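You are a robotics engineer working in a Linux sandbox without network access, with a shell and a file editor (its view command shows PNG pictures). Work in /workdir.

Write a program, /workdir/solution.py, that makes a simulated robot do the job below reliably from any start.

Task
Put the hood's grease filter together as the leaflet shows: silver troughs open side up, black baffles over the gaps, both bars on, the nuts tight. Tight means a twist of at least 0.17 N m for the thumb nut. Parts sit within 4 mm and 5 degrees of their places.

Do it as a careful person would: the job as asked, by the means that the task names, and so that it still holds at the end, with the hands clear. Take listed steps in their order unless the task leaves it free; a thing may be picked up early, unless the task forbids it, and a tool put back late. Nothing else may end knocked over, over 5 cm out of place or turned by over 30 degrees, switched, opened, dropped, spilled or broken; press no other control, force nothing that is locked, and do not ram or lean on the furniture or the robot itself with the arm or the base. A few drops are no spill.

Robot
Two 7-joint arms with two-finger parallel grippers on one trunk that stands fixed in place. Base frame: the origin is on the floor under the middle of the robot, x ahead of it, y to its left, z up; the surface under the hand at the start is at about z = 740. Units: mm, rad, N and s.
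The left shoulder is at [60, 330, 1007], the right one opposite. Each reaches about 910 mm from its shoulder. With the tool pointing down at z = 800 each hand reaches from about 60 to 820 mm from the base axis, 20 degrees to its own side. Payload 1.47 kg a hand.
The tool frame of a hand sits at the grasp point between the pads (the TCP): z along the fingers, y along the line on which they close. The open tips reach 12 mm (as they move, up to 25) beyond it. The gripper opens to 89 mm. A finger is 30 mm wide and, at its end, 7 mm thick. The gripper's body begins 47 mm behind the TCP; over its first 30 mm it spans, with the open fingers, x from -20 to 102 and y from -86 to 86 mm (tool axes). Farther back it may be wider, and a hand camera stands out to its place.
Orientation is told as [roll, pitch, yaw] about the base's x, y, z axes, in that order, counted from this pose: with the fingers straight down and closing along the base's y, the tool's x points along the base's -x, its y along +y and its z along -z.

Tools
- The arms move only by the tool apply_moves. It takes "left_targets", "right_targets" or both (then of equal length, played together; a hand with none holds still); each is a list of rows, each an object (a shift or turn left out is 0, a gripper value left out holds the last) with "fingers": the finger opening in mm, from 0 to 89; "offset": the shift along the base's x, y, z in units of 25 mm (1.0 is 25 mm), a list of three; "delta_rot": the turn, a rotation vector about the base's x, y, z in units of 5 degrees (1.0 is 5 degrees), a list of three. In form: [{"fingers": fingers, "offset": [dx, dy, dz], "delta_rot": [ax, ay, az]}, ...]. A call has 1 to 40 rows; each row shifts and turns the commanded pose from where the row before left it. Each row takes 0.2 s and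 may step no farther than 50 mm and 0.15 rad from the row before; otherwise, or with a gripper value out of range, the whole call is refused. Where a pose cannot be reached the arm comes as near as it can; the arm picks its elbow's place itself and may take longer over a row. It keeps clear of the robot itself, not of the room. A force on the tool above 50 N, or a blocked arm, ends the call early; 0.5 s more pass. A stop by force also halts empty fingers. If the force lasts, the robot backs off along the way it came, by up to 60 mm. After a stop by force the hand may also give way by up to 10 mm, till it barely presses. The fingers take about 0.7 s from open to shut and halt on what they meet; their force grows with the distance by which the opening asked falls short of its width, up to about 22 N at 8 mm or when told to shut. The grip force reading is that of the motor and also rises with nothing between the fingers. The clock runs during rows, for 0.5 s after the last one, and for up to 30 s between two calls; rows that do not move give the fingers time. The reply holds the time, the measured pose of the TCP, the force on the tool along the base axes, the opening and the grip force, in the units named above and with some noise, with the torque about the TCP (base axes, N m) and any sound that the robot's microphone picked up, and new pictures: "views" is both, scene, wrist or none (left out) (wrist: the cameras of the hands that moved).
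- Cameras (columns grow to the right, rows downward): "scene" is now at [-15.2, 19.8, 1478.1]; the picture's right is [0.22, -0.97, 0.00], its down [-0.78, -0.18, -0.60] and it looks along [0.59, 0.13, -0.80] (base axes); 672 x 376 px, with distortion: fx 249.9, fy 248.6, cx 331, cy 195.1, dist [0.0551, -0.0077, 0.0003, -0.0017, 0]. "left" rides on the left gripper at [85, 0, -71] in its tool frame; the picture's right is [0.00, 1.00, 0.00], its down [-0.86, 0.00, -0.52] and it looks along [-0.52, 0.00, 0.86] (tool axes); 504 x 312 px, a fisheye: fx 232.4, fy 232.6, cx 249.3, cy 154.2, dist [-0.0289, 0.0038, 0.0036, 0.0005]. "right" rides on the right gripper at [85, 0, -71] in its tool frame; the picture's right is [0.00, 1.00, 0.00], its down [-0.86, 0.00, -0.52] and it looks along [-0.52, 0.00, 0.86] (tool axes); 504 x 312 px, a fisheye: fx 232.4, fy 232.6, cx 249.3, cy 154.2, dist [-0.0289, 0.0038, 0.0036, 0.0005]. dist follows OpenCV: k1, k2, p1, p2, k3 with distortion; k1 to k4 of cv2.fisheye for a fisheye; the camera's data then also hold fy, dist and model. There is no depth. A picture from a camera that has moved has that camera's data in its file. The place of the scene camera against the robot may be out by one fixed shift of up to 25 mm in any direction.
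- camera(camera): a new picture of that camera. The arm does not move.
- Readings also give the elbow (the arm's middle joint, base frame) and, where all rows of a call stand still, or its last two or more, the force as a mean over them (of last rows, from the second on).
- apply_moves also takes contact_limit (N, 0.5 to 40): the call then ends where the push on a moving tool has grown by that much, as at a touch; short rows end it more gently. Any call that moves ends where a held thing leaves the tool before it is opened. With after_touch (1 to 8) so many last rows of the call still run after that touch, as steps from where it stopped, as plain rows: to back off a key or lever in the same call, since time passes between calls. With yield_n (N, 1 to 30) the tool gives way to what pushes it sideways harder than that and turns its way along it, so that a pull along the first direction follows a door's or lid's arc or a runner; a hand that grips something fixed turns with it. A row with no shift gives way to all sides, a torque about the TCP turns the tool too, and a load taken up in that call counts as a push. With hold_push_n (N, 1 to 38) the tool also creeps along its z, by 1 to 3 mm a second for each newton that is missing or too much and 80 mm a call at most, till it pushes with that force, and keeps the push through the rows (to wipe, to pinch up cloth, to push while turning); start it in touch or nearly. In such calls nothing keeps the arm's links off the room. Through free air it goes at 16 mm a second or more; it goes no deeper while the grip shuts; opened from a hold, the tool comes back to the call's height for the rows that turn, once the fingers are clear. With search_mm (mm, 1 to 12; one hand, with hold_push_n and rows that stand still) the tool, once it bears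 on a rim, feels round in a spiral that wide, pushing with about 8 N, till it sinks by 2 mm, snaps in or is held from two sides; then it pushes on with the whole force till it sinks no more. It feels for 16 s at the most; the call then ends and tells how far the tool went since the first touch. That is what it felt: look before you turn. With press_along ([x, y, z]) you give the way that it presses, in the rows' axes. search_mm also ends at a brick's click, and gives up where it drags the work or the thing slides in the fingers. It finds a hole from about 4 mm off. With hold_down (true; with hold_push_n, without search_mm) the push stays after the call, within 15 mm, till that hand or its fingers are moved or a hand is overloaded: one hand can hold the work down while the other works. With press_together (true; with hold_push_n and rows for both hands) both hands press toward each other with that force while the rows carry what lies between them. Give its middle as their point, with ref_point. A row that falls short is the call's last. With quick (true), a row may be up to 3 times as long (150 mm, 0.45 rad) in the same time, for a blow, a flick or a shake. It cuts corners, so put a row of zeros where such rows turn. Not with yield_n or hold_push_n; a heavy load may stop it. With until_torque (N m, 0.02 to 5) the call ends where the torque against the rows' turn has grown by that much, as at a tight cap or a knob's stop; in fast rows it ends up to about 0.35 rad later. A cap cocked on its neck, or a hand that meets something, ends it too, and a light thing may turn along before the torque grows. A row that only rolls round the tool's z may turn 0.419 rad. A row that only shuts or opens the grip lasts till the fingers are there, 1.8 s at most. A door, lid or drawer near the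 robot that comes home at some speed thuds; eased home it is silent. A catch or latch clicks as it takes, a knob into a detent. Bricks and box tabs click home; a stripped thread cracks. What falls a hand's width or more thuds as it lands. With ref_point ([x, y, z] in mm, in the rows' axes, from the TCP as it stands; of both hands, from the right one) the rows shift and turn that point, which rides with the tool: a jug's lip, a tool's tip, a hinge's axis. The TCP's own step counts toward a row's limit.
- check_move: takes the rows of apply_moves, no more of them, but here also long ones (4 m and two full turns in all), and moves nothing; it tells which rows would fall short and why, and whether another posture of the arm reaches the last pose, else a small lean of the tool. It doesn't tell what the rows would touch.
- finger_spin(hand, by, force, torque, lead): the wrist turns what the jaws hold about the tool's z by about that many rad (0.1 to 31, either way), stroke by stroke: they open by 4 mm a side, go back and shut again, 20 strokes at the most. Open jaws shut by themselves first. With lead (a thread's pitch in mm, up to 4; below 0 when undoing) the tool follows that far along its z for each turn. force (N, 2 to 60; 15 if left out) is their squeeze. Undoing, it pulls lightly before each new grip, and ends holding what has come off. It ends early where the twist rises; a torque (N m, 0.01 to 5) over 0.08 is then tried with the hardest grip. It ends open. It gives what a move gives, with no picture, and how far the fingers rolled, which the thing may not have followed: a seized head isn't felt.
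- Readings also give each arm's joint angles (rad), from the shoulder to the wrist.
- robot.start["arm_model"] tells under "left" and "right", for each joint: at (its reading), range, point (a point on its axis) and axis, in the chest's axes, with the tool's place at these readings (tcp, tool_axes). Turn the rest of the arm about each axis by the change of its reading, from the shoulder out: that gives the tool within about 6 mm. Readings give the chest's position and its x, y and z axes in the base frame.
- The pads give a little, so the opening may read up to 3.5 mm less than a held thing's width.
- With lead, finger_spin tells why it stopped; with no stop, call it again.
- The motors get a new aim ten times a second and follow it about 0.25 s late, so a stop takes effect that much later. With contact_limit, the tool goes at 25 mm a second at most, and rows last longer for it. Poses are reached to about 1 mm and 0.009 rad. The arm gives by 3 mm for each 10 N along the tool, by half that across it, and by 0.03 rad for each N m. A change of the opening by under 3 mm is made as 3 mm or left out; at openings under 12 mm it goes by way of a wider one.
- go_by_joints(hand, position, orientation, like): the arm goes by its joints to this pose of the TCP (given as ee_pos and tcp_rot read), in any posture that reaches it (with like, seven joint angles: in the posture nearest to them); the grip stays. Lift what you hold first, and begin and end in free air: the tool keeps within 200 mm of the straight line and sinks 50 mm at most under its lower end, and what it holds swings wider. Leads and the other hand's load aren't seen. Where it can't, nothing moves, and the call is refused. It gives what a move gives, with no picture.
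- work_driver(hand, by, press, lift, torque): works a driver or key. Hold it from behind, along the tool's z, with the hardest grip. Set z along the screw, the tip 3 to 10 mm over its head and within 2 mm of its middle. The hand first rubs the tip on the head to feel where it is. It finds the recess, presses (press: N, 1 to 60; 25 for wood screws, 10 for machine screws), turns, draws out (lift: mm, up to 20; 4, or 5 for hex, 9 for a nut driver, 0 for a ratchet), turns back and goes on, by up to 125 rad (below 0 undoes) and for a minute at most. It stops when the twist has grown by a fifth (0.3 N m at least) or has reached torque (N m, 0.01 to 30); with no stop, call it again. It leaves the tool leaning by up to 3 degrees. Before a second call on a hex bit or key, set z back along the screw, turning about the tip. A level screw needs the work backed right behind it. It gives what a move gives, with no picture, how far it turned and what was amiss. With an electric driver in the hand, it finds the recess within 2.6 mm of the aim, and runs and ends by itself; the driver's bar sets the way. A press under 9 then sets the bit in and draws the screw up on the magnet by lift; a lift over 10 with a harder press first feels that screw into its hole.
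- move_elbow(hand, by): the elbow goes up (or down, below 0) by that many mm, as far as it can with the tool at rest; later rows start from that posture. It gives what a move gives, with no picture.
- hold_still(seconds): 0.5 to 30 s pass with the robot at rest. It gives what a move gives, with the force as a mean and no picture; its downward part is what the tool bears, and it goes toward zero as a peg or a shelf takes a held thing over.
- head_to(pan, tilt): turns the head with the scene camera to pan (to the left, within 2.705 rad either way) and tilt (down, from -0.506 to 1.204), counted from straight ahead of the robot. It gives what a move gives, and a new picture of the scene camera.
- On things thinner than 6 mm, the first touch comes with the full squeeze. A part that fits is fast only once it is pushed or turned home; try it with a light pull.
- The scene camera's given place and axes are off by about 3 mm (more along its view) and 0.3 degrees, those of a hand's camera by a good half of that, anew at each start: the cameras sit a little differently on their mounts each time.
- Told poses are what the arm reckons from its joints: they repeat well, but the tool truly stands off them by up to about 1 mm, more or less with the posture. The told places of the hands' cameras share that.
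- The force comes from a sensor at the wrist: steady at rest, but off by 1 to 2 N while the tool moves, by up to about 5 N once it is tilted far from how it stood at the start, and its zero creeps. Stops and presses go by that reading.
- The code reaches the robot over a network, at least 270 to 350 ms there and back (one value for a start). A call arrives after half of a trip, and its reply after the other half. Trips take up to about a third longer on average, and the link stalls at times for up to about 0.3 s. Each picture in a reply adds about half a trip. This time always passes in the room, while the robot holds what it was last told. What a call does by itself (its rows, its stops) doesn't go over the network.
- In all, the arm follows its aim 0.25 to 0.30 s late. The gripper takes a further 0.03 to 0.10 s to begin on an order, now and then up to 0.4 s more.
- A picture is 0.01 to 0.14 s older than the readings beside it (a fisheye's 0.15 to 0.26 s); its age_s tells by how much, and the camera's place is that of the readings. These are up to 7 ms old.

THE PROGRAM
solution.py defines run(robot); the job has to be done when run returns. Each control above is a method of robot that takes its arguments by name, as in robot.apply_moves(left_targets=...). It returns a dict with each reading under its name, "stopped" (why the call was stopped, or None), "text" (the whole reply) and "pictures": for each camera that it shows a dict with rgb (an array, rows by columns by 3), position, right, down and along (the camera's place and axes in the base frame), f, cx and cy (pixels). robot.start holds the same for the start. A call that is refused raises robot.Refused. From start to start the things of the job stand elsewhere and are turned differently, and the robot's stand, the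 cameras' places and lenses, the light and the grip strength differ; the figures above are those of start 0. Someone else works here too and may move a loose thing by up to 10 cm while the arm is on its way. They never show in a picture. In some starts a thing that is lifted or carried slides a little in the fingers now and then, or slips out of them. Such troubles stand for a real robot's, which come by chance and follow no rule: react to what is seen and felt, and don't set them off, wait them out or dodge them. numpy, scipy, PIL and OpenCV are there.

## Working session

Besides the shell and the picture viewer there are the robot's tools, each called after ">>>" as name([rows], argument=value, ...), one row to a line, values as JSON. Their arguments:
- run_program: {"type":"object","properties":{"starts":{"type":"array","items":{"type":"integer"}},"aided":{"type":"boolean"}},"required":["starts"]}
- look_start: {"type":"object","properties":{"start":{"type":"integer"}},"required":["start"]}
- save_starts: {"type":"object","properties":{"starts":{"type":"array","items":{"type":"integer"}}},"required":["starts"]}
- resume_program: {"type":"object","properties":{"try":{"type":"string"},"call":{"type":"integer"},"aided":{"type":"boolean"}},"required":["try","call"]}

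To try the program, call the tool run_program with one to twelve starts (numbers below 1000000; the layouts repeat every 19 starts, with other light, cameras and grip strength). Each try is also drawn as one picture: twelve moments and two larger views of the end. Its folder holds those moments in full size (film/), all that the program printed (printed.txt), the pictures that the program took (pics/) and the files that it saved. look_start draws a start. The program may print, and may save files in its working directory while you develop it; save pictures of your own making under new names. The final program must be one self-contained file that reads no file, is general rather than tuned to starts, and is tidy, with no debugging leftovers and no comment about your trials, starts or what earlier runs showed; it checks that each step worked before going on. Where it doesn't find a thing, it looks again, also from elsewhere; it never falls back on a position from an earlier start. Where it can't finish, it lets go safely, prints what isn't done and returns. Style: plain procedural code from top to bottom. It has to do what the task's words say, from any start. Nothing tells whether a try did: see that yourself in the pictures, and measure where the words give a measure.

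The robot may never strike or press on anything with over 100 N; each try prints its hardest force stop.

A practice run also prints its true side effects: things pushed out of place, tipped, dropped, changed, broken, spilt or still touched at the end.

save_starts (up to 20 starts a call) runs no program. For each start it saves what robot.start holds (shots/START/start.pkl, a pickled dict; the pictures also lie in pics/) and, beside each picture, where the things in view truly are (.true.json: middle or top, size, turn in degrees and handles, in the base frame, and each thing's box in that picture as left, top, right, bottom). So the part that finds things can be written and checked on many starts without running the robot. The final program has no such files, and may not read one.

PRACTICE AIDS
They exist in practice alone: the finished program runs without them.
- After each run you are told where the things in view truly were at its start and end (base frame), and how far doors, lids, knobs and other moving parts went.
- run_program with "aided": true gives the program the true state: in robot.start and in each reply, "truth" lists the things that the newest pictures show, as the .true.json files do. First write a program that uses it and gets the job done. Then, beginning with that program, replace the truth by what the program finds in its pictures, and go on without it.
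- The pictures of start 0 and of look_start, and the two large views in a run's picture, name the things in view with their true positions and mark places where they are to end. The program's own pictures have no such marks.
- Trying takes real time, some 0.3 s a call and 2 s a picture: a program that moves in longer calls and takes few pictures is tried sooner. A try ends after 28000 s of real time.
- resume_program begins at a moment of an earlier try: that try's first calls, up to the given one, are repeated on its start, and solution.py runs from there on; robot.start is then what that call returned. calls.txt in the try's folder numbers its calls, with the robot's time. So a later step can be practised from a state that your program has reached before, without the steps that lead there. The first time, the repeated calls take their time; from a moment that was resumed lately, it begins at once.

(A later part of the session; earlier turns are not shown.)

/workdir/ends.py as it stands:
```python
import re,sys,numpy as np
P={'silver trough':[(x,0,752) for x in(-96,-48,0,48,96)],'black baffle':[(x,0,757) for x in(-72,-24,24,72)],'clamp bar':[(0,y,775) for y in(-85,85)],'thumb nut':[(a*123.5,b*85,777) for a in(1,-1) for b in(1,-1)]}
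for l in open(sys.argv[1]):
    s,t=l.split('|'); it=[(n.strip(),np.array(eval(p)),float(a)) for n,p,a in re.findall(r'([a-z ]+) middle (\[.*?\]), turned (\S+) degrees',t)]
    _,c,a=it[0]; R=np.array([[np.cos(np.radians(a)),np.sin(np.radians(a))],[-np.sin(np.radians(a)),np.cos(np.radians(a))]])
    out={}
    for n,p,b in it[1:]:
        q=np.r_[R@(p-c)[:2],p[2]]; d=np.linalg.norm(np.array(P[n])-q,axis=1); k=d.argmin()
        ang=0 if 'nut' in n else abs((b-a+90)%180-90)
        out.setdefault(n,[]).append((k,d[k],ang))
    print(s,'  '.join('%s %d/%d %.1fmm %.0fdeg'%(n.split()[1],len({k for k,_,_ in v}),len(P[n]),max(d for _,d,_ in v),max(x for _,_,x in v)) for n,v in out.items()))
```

View /workdir/runs/050_start531/film.png

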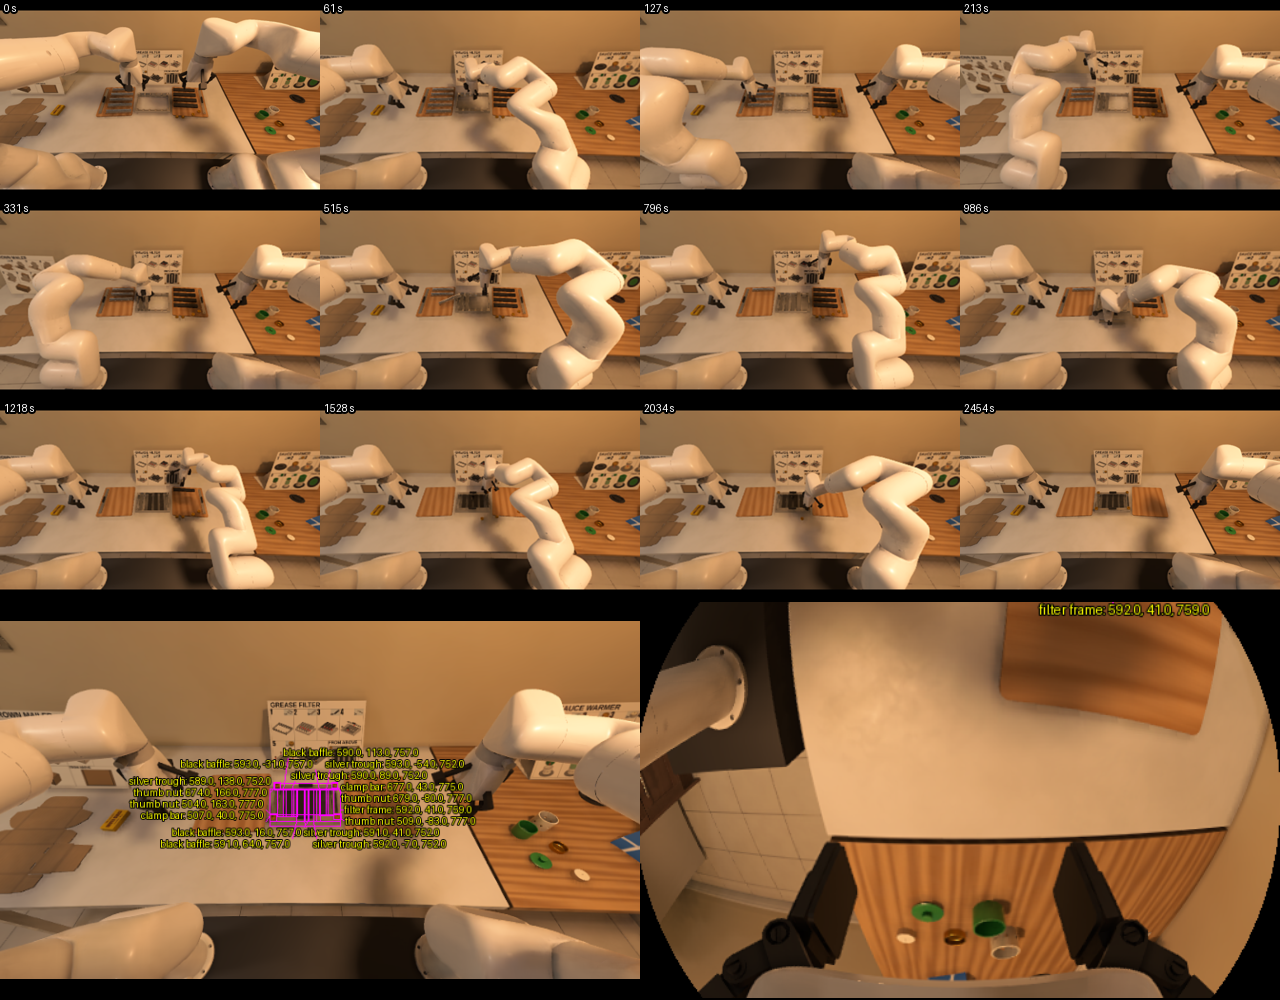

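```bash
cd /workdir && cat > tmp/e050.txt <<'EOF'
523|filter frame middle [573.0, 46.0, 759.0], turned -93.0 degrees; silver trough middle [578.0, 142.0, 752.0], turned 87.0 degrees; silver trough middle [575.0, 94.0, 752.0], turned 87.0 degrees; silver trough middle [572.0, 46.0, 752.0], turned 87.0 degrees; silver trough middle [571.0, -2.0, 752.0], turned 87.0 degrees; silver trough middle [567.0, -50.0, 752.0], turned 87.0 degrees; black baffle middle [568.0, -28.0, 757.0], turned -93.0 degrees; black baffle middle [572.0, 21.0, 757.0], turned -93.0 degrees; black baffle middle [574.0, 68.0, 757.0], turned -93.0 degrees; black baffle middle [577.0, 117.0, 757.0], turned -93.0 degrees; clamp bar middle [658.0, 42.0, 775.0], turned -93.0 degrees; clamp bar middle [488.0, 51.0, 775.0], turned 87.0 degrees; thumb nut middle [651.0, -81.0, 777.0], turned -54.0 degrees; thumb nut middle [494.0, 173.0, 777.0], turned -83.0 degrees; thumb nut middle [481.0, -72.0, 777.0], turned 47.0 degrees; thumb nut middle [664.0, 165.0, 777.0], turned 117.0 degrees
524|filter frame middle [615.0, 2.0, 759.0], turned -173.0 degrees; silver trough middle [710.0, 14.0, 752.0], turned 7.0 degrees; silver trough middle [662.0, 7.0, 752.0], turned 7.0 degrees; silver trough middle [615.0, 3.0, 752.0], turned 7.0 degrees; silver trough middle [567.0, -3.0, 752.0], turned 7.0 degrees; silver trough middle [520.0, -9.0, 752.0], turned 7.0 degrees; black baffle middle [687.0, 11.0, 757.0], turned 7.0 degrees; black baffle middle [639.0, 5.0, 757.0], turned 7.0 degrees; black baffle middle [591.0, 0.0, 757.0], turned 7.0 degrees; black baffle middle [543.0, -6.0, 757.0], turned 7.0 degrees; clamp bar middle [605.0, 87.0, 775.0], turned 7.0 degrees; clamp bar middle [625.0, -81.0, 775.0], turned 7.0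 degrees; thumb nut middle [747.0, -67.0, 777.0], turned -128.0 degrees; thumb nut middle [727.0, 101.0, 777.0], turned 5.0 degrees; thumb nut middle [482.0, 72.0, 777.0], turned -163.0 degrees; thumb nut middle [503.0, -97.0, 777.0], turned 35.0 degrees
525|filter frame middle [562.0, 42.0, 759.0], turned -93.0 degrees; silver trough middle [567.0, 138.0, 752.0], turned 87.0 degrees; silver trough middle [565.0, 90.0, 752.0], turned 87.0 degrees; silver trough middle [559.0, -5.0, 752.0], turned 87.0 degrees; silver trough middle [556.0, -53.0, 752.0], turned 87.0 degrees; silver trough middle [562.0, 43.0, 752.0], turned 87.0 degrees; black baffle middle [558.0, -29.0, 757.0], turned -94.0 degrees; black baffle middle [560.0, 18.0, 757.0], turned -93.0 degrees; black baffle middle [563.0, 65.0, 757.0], turned -93.0 degrees; black baffle middle [566.0, 113.0, 757.0], turned 87.0 degrees; clamp bar middle [647.0, 38.0, 775.0], turned -93.0 degrees; clamp bar middle [477.0, 47.0, 775.0], turned -93.0 degrees; thumb nut middle [484.0, 170.0, 777.0], turned -99.0 degrees; thumb nut middle [654.0, 160.0, 777.0], turned -17.0 degrees; thumb nut middle [471.0, -76.0, 777.0], turned -10.0 degrees; thumb nut middle [640.0, -85.0, 777.0], turned -134.0 degrees
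526|filter frame middle [607.0, 23.0, 759.0], turned 179.0 degrees; silver trough middle [703.0, 21.0, 752.0], turned -2.0 degrees; silver trough middle [655.0, 21.0, 752.0], turned -1.0 degrees; silver trough middle [606.0, 23.0, 752.0], turned -1.0 degrees; silver trough middle [559.0, 24.0, 752.0], turned -1.0 degrees; silver trough middle [512.0, 25.0, 752.0], turned -1.0 degrees; black baffle middle [679.0, 22.0, 757.0], turned -2.0 degrees; black baffle middle [632.0, 23.0, 757.0], turned -1.0 degrees; black baffle middle [584.0, 24.0, 757.0], turned -1.0 degrees; black baffle middle [535.0, 25.0, 757.0], turned -1.0 degrees; clamp bar middle [609.0, 107.0, 775.0], turned -1.0 degrees; clamp bar middle [605.0, -63.0, 775.0], turned -1.0 degrees; thumb nut middle [482.0, -59.0, 777.0], turned -152.0 degrees; thumb nut middle [732.0, 105.0, 777.0], turned -129.0 degrees; thumb nut middle [486.0, 111.0, 777.0], turned -54.0 degrees; thumb nut middle [728.0, -65.0, 777.0], turned 176.0 degrees
527|filter frame middle [653.0, 45.0, 759.0], turned -88.0 degrees; silver trough middle [650.0, 141.0, 752.0], turned 92.0 degrees; silver trough middle [652.0, 93.0, 752.0], turned 91.0 degrees; silver trough middle [653.0, 45.0, 752.0], turned 91.0 degrees; silver trough middle [654.0, -3.0, 752.0], turned 92.0 degrees; silver trough middle [655.0, -51.0, 752.0], turned 92.0 degrees; black baffle middle [654.0, -29.0, 757.0], turned -88.0 degrees; black baffle middle [651.0, 119.0, 757.0], turned 92.0 degrees; black baffle middle [653.0, 19.0, 757.0], turned -88.0 degrees; black baffle middle [653.0, 69.0, 757.0], turned -88.0 degrees; clamp bar middle [739.0, 47.0, 775.0], turned -88.0 degrees; clamp bar middle [568.0, 42.0, 775.0], turned 91.0 degrees; thumb nut middle [741.0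, -75.0, 777.0], turned 35.0 degrees; thumb nut middle [735.0, 170.0, 777.0], turned 178.0 degrees; thumb nut middle [565.0, 166.0, 777.0], turned -173.0 degrees; thumb nut middle [572.0, -80.0, 777.0], turned 2.0 degrees
528|filter frame middle [581.0, 33.0, 759.0], turned 177.0 degrees; silver trough middle [677.0, 28.0, 752.0], turned -3.0 degrees; silver trough middle [629.0, 30.0, 752.0], turned -3.0 degrees; silver trough middle [581.0, 32.0, 752.0], turned -3.0 degrees; silver trough middle [534.0, 35.0, 752.0], turned -3.0 degrees; silver trough middle [486.0, 37.0, 752.0], turned -2.0 degrees; black baffle middle [605.0, 32.0, 757.0], turned -2.0 degrees; black baffle middle [654.0, 30.0, 757.0], turned -2.0 degrees; black baffle middle [558.0, 33.0, 757.0], turned -3.0 degrees; black baffle middle [510.0, 35.0, 757.0], turned -2.0 degrees; clamp bar middle [585.0, 118.0, 775.0], turned 177.0 degrees; clamp bar middle [578.0, -53.0, 775.0], turned 177.0 degrees; thumb nut middle [462.0, 123.0, 777.0], turned -42.0 degrees; thumb nut middle [454.0, -47.0, 777.0], turned -80.0 degrees; thumb nut middle [700.0, -58.0, 777.0], turned -115.0 degrees; thumb nut middle [708.0, 112.0, 777.0], turned -73.0 degrees
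529|filter frame middle [571.0, 47.0, 759.0], turned -96.0 degrees; silver trough middle [582.0, 142.0, 752.0], turned -96.0 degrees; silver trough middle [577.0, 94.0, 752.0], turned 84.0 degrees; silver trough middle [571.0, 46.0, 752.0], turned 84.0 degrees; silver trough middle [566.0, -1.0, 752.0], turned 84.0 degrees; silver trough middle [561.0, -49.0, 752.0], turned 84.0 degrees; black baffle middle [564.0, -27.0, 757.0], turned -96.0 degrees; black baffle middle [569.0, 21.0, 757.0], turned -96.0 degrees; black baffle middle [574.0, 69.0, 757.0], turned -96.0 degrees; black baffle middle [579.0, 117.0, 757.0], turned -96.0 degrees; clamp bar middle [487.0, 56.0, 775.0], turned -96.0 degrees; clamp bar middle [656.0, 38.0, 775.0], turned 84.0 degrees; thumb nut middle [669.0, 160.0, 777.0], turned 119.0 degrees; thumb nut middle [473.0, -66.0, 777.0], turned -146.0 degrees; thumb nut middle [500.0, 178.0, 777.0], turned -153.0 degrees; thumb nut middle [642.0, -85.0, 777.0], turned -71.0 degrees
530|filter frame middle [637.0, 142.0, 759.0], turned -90.0 degrees; silver trough middle [636.0, 239.0, 752.0], turned -90.0 degrees; silver trough middle [637.0, 190.0, 752.0], turned 90.0 degrees; silver trough middle [637.0, 142.0, 752.0], turned -90.0 degrees; silver trough middle [637.0, 94.0, 752.0], turned 90.0 degrees; silver trough middle [637.0, 46.0, 752.0], turned 90.0 degrees; black baffle middle [637.0, 68.0, 757.0], turned -90.0 degrees; black baffle middle [636.0, 215.0, 757.0], turned 90.0 degrees; black baffle middle [636.0, 165.0, 757.0], turned 90.0 degrees; black baffle middle [637.0, 116.0, 757.0], turned 90.0 degrees; clamp bar middle [721.0, 142.0, 775.0], turned -90.0 degrees; clamp bar middle [552.0, 142.0, 775.0], turned 90.0 degrees; thumb nut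 middle [722.0, 265.0, 777.0], turned 126.0 degrees; thumb nut middle [552.0, 265.0, 777.0], turned -1.0 degrees; thumb nut middle [723.0, 19.0, 777.0], turned 52.0 degrees; thumb nut middle [553.0, 19.0, 777.0], turned 95.0 degrees
531|filter frame middle [592.0, 41.0, 759.0], turned -89.0 degrees; silver trough middle [589.0, 138.0, 752.0], turned 91.0 degrees; silver trough middle [590.0, 89.0, 752.0], turned 91.0 degrees; silver trough middle [591.0, 41.0, 752.0], turned 91.0 degrees; silver trough middle [593.0, -54.0, 752.0], turned 91.0 degrees; silver trough middle [592.0, -7.0, 752.0], turned 91.0 degrees; black baffle middle [593.0, -31.0, 757.0], turned -89.0 degrees; black baffle middle [593.0, 16.0, 757.0], turned -89.0 degrees; black baffle middle [591.0, 64.0, 757.0], turned -89.0 degrees; black baffle middle [590.0, 113.0, 757.0], turned -89.0 degrees; clamp bar middle [677.0, 43.0, 775.0], turned -89.0 degrees; clamp bar middle [507.0, 40.0, 775.0], turned 91.0 degrees; thumb nut middle [674.0, 166.0, 777.0], turned -99.0 degrees; thumb nut middle [679.0, -80.0, 777.0], turned -104.0 degrees; thumb nut middle [509.0, -83.0, 777.0], turned 89.0 degrees; thumb nut middle [504.0, 163.0, 777.0], turned 128.0 degrees
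532|filter frame middle [593.0, 84.0, 759.0], turned 93.0 degrees; silver trough middle [588.0, 180.0, 752.0], turned 93.0 degrees; silver trough middle [598.0, -12.0, 752.0], turned -87.0 degrees; silver trough middle [590.0, 132.0, 752.0], turned 93.0 degrees; silver trough middle [593.0, 84.0, 752.0], turned 93.0 degrees; silver trough middle [595.0, 36.0, 752.0], turned 93.0 degrees; black baffle middle [597.0, 11.0, 757.0], turned -87.0 degrees; black baffle middle [594.0, 58.0, 757.0], turned -87.0 degrees; black baffle middle [592.0, 106.0, 757.0], turned -87.0 degrees; black baffle middle [589.0, 155.0, 757.0], turned 93.0 degrees; clamp bar middle [678.0, 88.0, 775.0], turned -87.0 degrees; clamp bar middle [508.0, 80.0, 775.0], turned 93.0 degrees; thumb nut middle [515.0, -44.0, 777.0], turned 168.0 degrees; thumb nut middle [501.0, 202.0, 777.0], turned -165.0 degrees; thumb nut middle [685.0, -34.0, 777.0], turned 102.0 degrees; thumb nut middle [671.0, 212.0, 777.0], turned 175.0 degrees
533|filter frame middle [575.0, 10.0, 759.0], turned 10.0 degrees; silver trough middle [670.0, 28.0, 752.0], turned -170.0 degrees; silver trough middle [575.0, 9.0, 752.0], turned 10.0 degrees; silver trough middle [623.0, 18.0, 752.0], turned 10.0 degrees; silver trough middle [528.0, 1.0, 752.0], turned 10.0 degrees; silver trough middle [481.0, -8.0, 752.0], turned 10.0 degrees; black baffle middle [647.0, 24.0, 757.0], turned -170.0 degrees; black baffle middle [600.0, 15.0, 757.0], turned 10.0 degrees; black baffle middle [552.0, 6.0, 757.0], turned -170.0 degrees; black baffle middle [504.0, -2.0, 757.0], turned 10.0 degrees; clamp bar middle [560.0, 94.0, 775.0], turned 11.0 degrees; clamp bar middle [591.0, -73.0, 775.0], turned 10.0 degrees; thumb nut middle [439.0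, 72.0, 777.0], turned -81.0 degrees; thumb nut middle [469.0, -96.0, 777.0], turned -66.0 degrees; thumb nut middle [681.0, 116.0, 777.0], turned 139.0 degrees; thumb nut middle [711.0, -52.0, 777.0], turned 147.0 degrees
534|filter frame middle [648.0, 11.0, 759.0], turned 163.0 degrees; silver trough middle [739.0, -17.0, 752.0], turned -17.0 degrees; silver trough middle [693.0, -3.0, 752.0], turned -17.0 degrees; silver trough middle [647.0, 10.0, 752.0], turned -17.0 degrees; silver trough middle [601.0, 24.0, 752.0], turned -17.0 degrees; silver trough middle [556.0, 38.0, 752.0], turned -17.0 degrees; black baffle middle [717.0, -10.0, 757.0], turned -17.0 degrees; black baffle middle [671.0, 4.0, 757.0], turned -17.0 degrees; black baffle middle [624.0, 18.0, 757.0], turned 163.0 degrees; black baffle middle [578.0, 33.0, 757.0], turned -16.0 degrees; clamp bar middle [672.0, 92.0, 775.0], turned 163.0 degrees; clamp bar middle [624.0, -70.0, 775.0], turned -17.0 degrees; thumb nut middle [790.0, 57.0, 777.0], turned -8.0 degrees; thumb nut middle [506.0, -35.0, 777.0], turned -55.0 degrees; thumb nut middle [741.0, -106.0, 777.0], turned -142.0 degrees; thumb nut middle [554.0, 128.0, 777.0], turned 10.0 degrees
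EOF
python3 ends.py tmp/e050.txt
```

```text
523 trough 5/5 1.0mm 0deg  baffle 4/4 2.4mm 0deg  bar 2/2 0.6mm 0deg  nut 4/4 1.1mm 0deg
524 trough 5/5 1.1mm 0deg  baffle 4/4 0.9mm 0deg  bar 2/2 1.4mm 0deg  nut 4/4 1.0mm 0deg
525 trough 5/5 1.3mm 0deg  baffle 4/4 1.0mm 1deg  bar 2/2 0.6mm 0deg  nut 4/4 1.1mm 0deg
526 trough 5/5 1.2mm 1deg  baffle 4/4 1.2mm 1deg  bar 2/2 1.1mm 0deg  nut 4/4 1.3mm 0deg
527 trough 5/5 1.4mm 1deg  baffle 4/4 2.5mm 0deg  bar 2/2 1.4mm 1deg  nut 4/4 1.9mm 0deg
528 trough 5/5 1.3mm 1deg  baffle 4/4 2.0mm 1deg  bar 2/2 1.8mm 0deg  nut 4/4 1.8mm 0deg
529 trough 5/5 1.2mm 0deg  baffle 4/4 2.5mm 0deg  bar 2/2 0.5mm 0deg  nut 4/4 1.1mm 0deg
530 trough 5/5 1.4mm 0deg  baffle 4/4 2.0mm 0deg  bar 2/2 1.0mm 0deg  nut 4/4 1.1mm 0deg
531 trough 5/5 1.7mm 0deg  baffle 4/4 1.2mm 0deg  bar 2/2 0.5mm 0deg  nut 4/4 1.0mm 0deg
532 trough 5/5 0.5mm 0deg  baffle 4/4 2.0mm 0deg  bar 2/2 0.5mm 0deg  nut 4/4 1.1mm 0deg
533 trough 5/5 1.4mm 0deg  baffle 4/4 1.9mm 0deg  bar 2/2 1.4mm 1deg  nut 4/4 1.2mm 0deg
534 trough 5/5 1.5mm 0deg  baffle 4/4 1.5mm 1deg  bar 2/2 0.9mm 0deg  nut 4/4 1.3mm 0deg
```

```bash
cd /workdir && sed -n 1,330p solution.py
```

```text
"""Assemble the grease filter: five troughs, four baffles, two clamp bars, four thumb nuts.

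Lengths are in mm and poses are 4x4 matrices in the base frame. A part's own frame has its
origin in the middle of its underside, x along its length and z up.
"""
from contextlib import suppress
from copy import copy
from itertools import islice
from types import SimpleNamespace

import cv2
import numpy as np
from scipy import fft
from scipy.spatial.transform import Rotation

TABLE = 740.0
BOARD = 8.0
STUD = 38.0
LEAST_REACH, EASY_REACH, FULL_REACH = 250, 630, 641
STRAIGHT_ELBOW = 0.45
HOME_POSTURE = [-0.2, -0.3, 0, 2.2, 0, 1.1, -1.8]
SIDE = {"left": 1, "right": -1}
OTHER = {"left": "right", "right": "left"}
UP = np.array([0.0, 0.0, 1.0])
FINGERS_DOWN = np.diag([-1.0, 1.0, -1.0, 1.0])
SIGNS = ((1, 1), (1, -1), (-1, 1), (-1, -1))


class Setback(Exception):
    """A step went wrong."""


# ---------------------------------------------------------------- poses

def shift(x=0.0, y=0.0, z=0.0):
    pose = np.eye(4)
    pose[:3, 3] = x, y, z
    return pose


def turn(x=0.0, y=0.0, z=0.0):
    """The turn by a rotation vector given in degrees."""
    pose = np.eye(4)
    pose[:3, :3] = Rotation.from_rotvec([x, y, z], degrees=True).as_matrix()
    return pose


def nudge(six):
    return shift(*six[:3]) @ turn(*six[3:])


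def inverse(pose):
    return np.linalg.inv(pose)


def carry(pose, points):
    return np.asarray(points, float) @ pose[:3, :3].T + pose[:3, 3]


def turn_of(pose):
    return Rotation.from_matrix(pose[:3, :3]).as_rotvec(degrees=True)


def yaw_of(pose):
    return np.degrees(np.arctan2(pose[1, 0], pose[0, 0]))


def tilt_of(pose):
    return np.degrees(np.arccos(np.clip(pose[2, 2], -1, 1)))


def level(pose, z=TABLE):
    return shift(pose[0, 3], pose[1, 3], z) @ turn(z=yaw_of(pose))


def unit(vectors):
    return vectors / (np.linalg.norm(vectors, axis=-1, keepdims=True) + 1e-12)


def apart(a, b):
    """The level distance between two poses."""
    return float(np.linalg.norm(a[:2, 3] - b[:2, 3]))


# ---------------------------------------------------------------- shapes of the parts

def line(start, end, spacing=5.0):
    """Points on a straight edge, each with its direction."""
    start, end = np.array(start, float), np.array(end, float)
    length = np.linalg.norm(end - start)
    count = max(2, round(length / spacing))
    along = 0.5 + ((np.arange(count) + 0.5) / count - 0.5) * (1 - 1 / length)
    return np.hstack([start + along[:, None] * (end - start), np.tile((end - start) / length, (count, 1))])


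def ring(x, y, z, radius, count):
    angle = (np.arange(count) + 0.25) * 2 * np.pi / count
    c, s, zero = np.cos(angle), np.sin(angle), np.zeros(count)
    return np.stack([x + radius * c, y + radius * s, z + zero, -s, c, zero], 1)


def shape(size, edges, boxes):
    """A part that is symmetric in x and y, from the edges and solid boxes of one quarter."""
    edges, boxes = np.vstack(edges), np.array(boxes, float)
    mirrored = [np.sort(boxes * (a, b, 1), axis=1) for a, b in SIGNS]
    for quarter in mirrored:
        for axis in (0, 1):
            middle = boxes[:, 0, axis] == 0
            quarter[middle, :, axis] = boxes[middle, 1, axis][:, None] * (-1, 1)
    return SimpleNamespace(size=np.array(size, float), boxes=np.unique(np.vstack(mirrored), axis=0),
                           edges=np.vstack([edges * (a, b, 1, a, b, 1) for a, b in SIGNS]))


def frame_shape():
    rim, block, ledge, tooth = 23, 24, 3.9, 22
    edges = [line((0, y, z), (112, y, z), 7) for y, z in ((100, rim), (96, rim), (96, ledge), (72, ledge), (100, 0))]
    edges += [line((x, 0, z), (x, 70, z), 7) for x, z in ((135, rim), (130.3, rim), (130.3, 0), (135, 0))]
    edges += [line((112, y, block), (135, y, block)) for y in (70, 100)]
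    edges += [line((x, 70, z), (x, 97, z)) for x, z in ((112, block), (135, block), (112, ledge))]
    edges += [line((x, y, ledge), (x, y, block), 7) for x, y in ((112, 70), (135, 100))]
    boxes = [((0, 96, 0), (135, 100, rim)), ((130.3, 0, 0), (135, 100, rim)),
             ((112, 70, 0), (135, 100, block)), ((0, 72, 0), (135, 100, ledge)), ((121, 82.5, 0), (126, 87.5, STUD))]
    for x in (24, 72):
        for half, z in ((6.1, tooth), (8, ledge)):
            edges += [line((x + s * half, 77.1, z), (x + s * half, 95.5, z)) for s in (1, -1)]
            edges += [line((x - half, 77.1, z), (x + half, 77.1, z))]
        boxes += [((x - 6.1, 77.1, 0), (x + 6.1, 95.5, tooth)), ((x - 8, 77.1, 0), (x + 8, 95.5, 14))]
    return shape((270, 200, 24), edges, boxes)


def trough_shape():
    edges = [line((0, y, z), (95, y, z), step) for y, z, step in ((14.5, 15.6, 6), (15.2, 0.9, 6), (12.6, 1.6, 9))]
    edges += [line((95, y, 1), (95, y, 15.6), 4) for y in (13, 15)] + [line((95, 0, 2.1), (95, 13, 2.1), 1.6)]
    return shape((190, 30, 16), edges, [((0, 13, 0), (95, 15, 15.5)), ((0, 0, 0), (95, 15, 1.5))])


def baffle_shape():
    edges = [line((0, y, z), (95, y, z), 6) for y, z in ((15.2, -0.3), (15.1, 13.8))]
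    edges += [line((95, 15, 1), (95, 15, 13.7), 4), line((95, 0, 13.7), (95, 15, 13.7), 2)]
    return shape((190, 30, 14), edges, [((0, 13, 0), (95, 15, 13.7)), ((0, 0, 12), (95, 15, 13.7))])


def sidelong_shape():
    """A trough or baffle that stands on one of its walls."""
    edges = [line((0, 7.2, z), (95, 7.2, z), 6) for z in (0, 30)]
    edges += [line((95, 7.2, 1), (95, 7.2, 30), 6), line((95, 0, 30), (95, 7.2, 30), 1.2)]
    return shape((190, 14.4, 30), edges, [((0, 0, 0), (95, 7.2, 30))])


def bar_shape():
    edges = [line((0, 11.1, 5), (131, 11.1, 5), 6), line((134, 0, 5), (134, 9, 5), 2.5), ring(123.5, 0, 5, 3.15, 5),
             line((0, 11.1, 0), (131, 11.1, 0), 12), line((0, 5.4, 20.6), (28, 5.4, 20.6), 6),
             line((0, 5.8, 5), (28, 5.8, 5), 6), line((29.6, 0, 6.5), (29.6, 4.5, 6.5), 2),
             line((29.2, 0, 20.6), (29.2, 4.5, 20.6), 2), line((29.3, 5.3, 6), (29.3, 5.3, 19), 4)]
    return shape((268, 22, 22), edges, [((0, 0, 0), (134, 11.1, 5)), ((0, 0, 0), (29.2, 5.3, 20.6))])


SHAPES = {"frame": frame_shape(), "trough": trough_shape(), "baffle": baffle_shape(), "sidelong": sidelong_shape(),
          "bar": bar_shape(), "nut": shape((25, 25, 15), [ring(0, 0, 15, 12.5, 4)],
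                                            [((0, 0, 0), (x, y, 15)) for x, y in ((12.4, 5), (9.5, 9.5), (5, 12.4))])}
NUT_MIDDLE = 9.4
BODY = np.vstack([np.mgrid[-20:102:5j, -86:86:7j, -90:-47:2j].reshape(3, -1).T,
                  ring(0, 0, -170, 70, 12)[:, :3], ring(0, 0, -247, 80, 12)[:, :3]])
PLACES = {"trough": [shift(x, 0, 4) @ turn(z=90) for x in (-96, -48, 0, 48, 96)],
          "baffle": [shift(x, 0, 10) @ turn(z=90) for x in (-72, -24, 24, 72)],
          "bar": [shift(0, y, 24) for y in (-85, 85)],
          "nut": [shift(123.5 * a, 85 * b, 29) for a, b in SIGNS]}


def thing(kind, pose, score=1.0, boxes=None, form=None):
    """Something on the table, with the boxes that it fills in its own frame.

    Its form is the shape that it shows as it lies: upside down, a baffle has that of a trough and the reverse."""
    return SimpleNamespace(kind=kind, form=form or kind, pose=pose, score=score, flat=False,
                           boxes=SHAPES[form or kind].boxes if boxes is None else np.array(boxes))


def blocked(points, eye, boxes):
    """Which points are hidden from the eye by one of the boxes."""
    way = eye - points
    way = np.where(np.abs(way) < 1e-9, 1e-9, way)[:, None]
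    a, b = (boxes[:, 0] + 0.05 - points[:, None]) / way, (boxes[:, 1] - 0.05 - points[:, None]) / way
    enter, leave = np.minimum(a, b).max(2), np.maximum(a, b).min(2)
    return ((enter < leave) & (leave > 0) & (enter < 1)).any(1)


def nut_edges(eye):
    """The outline of a nut and the mouth of its hole, as they show from the eye."""
    bearing = np.arctan2(eye[1], eye[0])
    edges = [ring(0, 0, 15 if eye[2] > 7 else 0, 2.9, 10)] if abs(eye[2] - 7) > 0.2 * np.linalg.norm(eye) else []
    for radius, low, high, count in ((12.4, 5, 13.8, 28), (7.2, 0, 5, 12)):
        for z, facing in ((low, eye[2] < low), (high, eye[2] > high)):
            rim = ring(0, 0, z, radius, count)
            edges.append(rim[facing | (rim[:, :2] @ eye[:2] > radius ** 2)])
        spread = np.arccos(min(1.0, radius / (np.hypot(*eye[:2]) + 1e-9)))
        for angle in (bearing + spread, bearing - spread) if spread > 0.8 else ():
            x, y = radius * np.cos(angle), radius * np.sin(angle)
            edges.append(line((x, y, low), (x, y, high), 2))
    edges = np.vstack(edges)
    steps = edges[:, None, :3] + unit(eye - edges[:, :3])[:, None] * np.arange(1, 30, 1.5)[:, None]
    inside = (np.hypot(steps[..., 0], steps[..., 1]) < 12.1) & (np.abs(steps[..., 2] - NUT_MIDDLE) < 4.3)
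    return edges[~inside.any(1)]


def edges_from(kind, eye):
    if kind == "nut":
        return nut_edges(eye)
    model = SHAPES[kind]
    return model.edges[~blocked(model.edges[:, :3], eye, model.boxes)]


def fingertip(opening):
    """How far the fingertips reach beyond the tool's grasp point."""
    return float(np.interp(opening, (0, 10, 20, 30, 38, 45, 60, 75, 89),
                           (24.4, 25, 25.4, 25.2, 24.6, 23.6, 21.1, 17.4, 12.4)))


def finger_hulls(opening):
    """Corner points, in the tool's frame, of the convex pieces of both fingers."""
    y, z = opening / 2, fingertip(opening)
    pieces = ((15, ((y, z), (y + 7, z), (y, z - 12), (y + 9, z - 12))),
              (15, ((y, z - 12), (y + 12.5, z - 12), (y, z - 52), (y + 14, z - 52))),
              (12, ((y + 2, z - 48), (y + 17, z - 44), (y + 41, z - 72), (y + 2, z - 72))))
    return [np.array([(x, side * v, w) for x in (-half, half) for v, w in outline])
            for side in (1, -1) for half, outline in pieces]


def gripper_points(opening):
    """Points on the fingers, the body and the wrist, in the tool's frame."""
    y, z = opening / 2, fingertip(opening)
    outline = [(y + out, z - back) for back in (0, 4) for out in (0, 3.5, 7)]
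    outline += [(y + out, z - back) for back in (8, 12, 16, 21, 27, 35, 44) for out in (0, 6.5, 13)]
    outline += [(y + 17, z - 44), (y + 30, z - 60)]
    fingers = [(x, side * v, w) for x in np.linspace(-15, 15, 7) for v, w in outline for side in (1, -1)]
    return np.vstack([fingers, BODY])


def spine(kind, pose, short=0.0):
    """Points along the middle of a part, up to so far short of its ends."""
    half = 0.0 if kind == "nut" else SHAPES[kind].size[0] / 2 - short
    return carry(pose, [(x, 0, 10) for x in np.linspace(-half, half, 25)])


def clearance(points, things, least=20.0):
    """The least distance from the points to any of the things, counted up to the given one."""
    for other in things:
        local = carry(inverse(other.pose), points)
        near = (local > other.boxes.min((0, 1)) - least) & (local < other.boxes.max((0, 1)) + least)
        local = local[near.all(1), None]
        outside = np.maximum(np.maximum(other.boxes[:, 0] - local, local - other.boxes[:, 1]), 0)
        least = np.linalg.norm(outside, axis=2).min(initial=least)
    return least


# ---------------------------------------------------------------- pictures of the hand cameras

MOUNT = shift(85, 0, -71) @ turn(y=-31.1) @ turn(z=90)
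OVEREXPOSED = 249


def pixels(view, points):
    """Fisheye projection of points in the camera's frame."""
    x, y, z = np.moveaxis(points, -1, 0)
    radius = np.hypot(x, y) + 1e-9
    angle = np.arctan2(radius, z)
    k, a2 = view.dist, np.minimum(angle, 1.4) ** 2
    scale = angle * (1 + a2 * (k[0] + a2 * (k[1] + a2 * (k[2] + a2 * k[3])))) / radius
    return np.stack([x * scale, y * scale], -1) * view.focal + view.centre


def project(view, points):
    return pixels(view, carry(inverse(view.camera), points))


def sample(image, places, mode=cv2.INTER_LINEAR):
    places = places.astype(np.float32)
    return cv2.remap(image, places[..., 0], places[..., 1], mode, borderMode=cv2.BORDER_REPLICATE)


def in_sight(view, places):
    return sample(view.open, places[None], cv2.INTER_NEAREST)[0] > 0


def balanced(rgb, white):
    """The logarithms of the colours without the camera's cast.

    Overexposed colours are filled in from the others: grey stays grey, and yellowish things are as red as wood."""
    red, green, blue = np.moveaxis(np.log(rgb + 20.0) - white, -1, 0)
    warmth = np.clip(green - blue, 0, 0.2) * np.clip((255.0 - rgb[..., 1]) / 50, 0, 1)
    green = np.where(rgb[..., 1] > OVEREXPOSED, np.maximum(green, blue), green)
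    red = np.where(rgb[..., 0] > OVEREXPOSED, np.maximum(red, green + warmth), red)
    return cv2.GaussianBlur(np.dstack([red, green, blue]).astype(np.float32), (0, 0), 0.6)


def make_view(picture, opening, mount_error, white=0.0):
    """A picture with its camera's pose, its tool's pose and the mask of what the gripper leaves open."""
    told = np.eye(4)
    told[:3] = np.stack([picture[key] for key in ("right", "down", "along", "position")], 1)
    told[:3, :3] = Rotation.from_matrix(told[:3, :3]).as_matrix()
    rgb = np.asarray(picture["rgb"])
    view = SimpleNamespace(told=told, camera=told @ mount_error, tool=told @ inverse(MOUNT), dist=picture["dist"],
                           focal=np.array([picture["f"], picture["fy"]]),
                           centre=np.array([picture["cx"], picture["cy"]]), faint=0.02,
                           rgb=rgb, log=balanced(rgb, white))
    height, width = rgb.shape[:2]
    rows, columns = np.mgrid[:height, :width]
    shut = (np.hypot(columns - width / 2, rows - height / 2) > width / 2 - 4) | (rows > height - 20)
    shut = shut.astype(np.uint8)
    shut[[0, -1]] = shut[:, [0, -1]] = 1
    for hull in finger_hulls(opening):
        outline = pixels(view, carry(inverse(MOUNT @ mount_error), hull))
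        cv2.fillConvexPoly(shut, cv2.convexHull(np.round(outline).astype(np.int32)), 1)
    view.open = 1 - cv2.dilate(shut, np.ones((7, 7), np.uint8))
    return view


def white_of(views):
    """The camera's colour cast, from the bright and least coloured parts of its pictures."""
    shades = np.vstack([cv2.GaussianBlur(view.rgb, (0, 0), 0.6)[view.open > 0][::20] for view in views])
    shades = np.log(shades[shades.max(1) < OVEREXPOSED] + 20.0)
    shades = shades[shades[:, 0] > np.median(shades[:, 0])]
    shades = shades - shades[:, 1:2]
    return np.median(shades[shades[:, 0] <= np.median(shades[:, 0])], 0)


def wood_of(log):
    return log[..., 0] - log[..., 1]


def brass_of(log):
```

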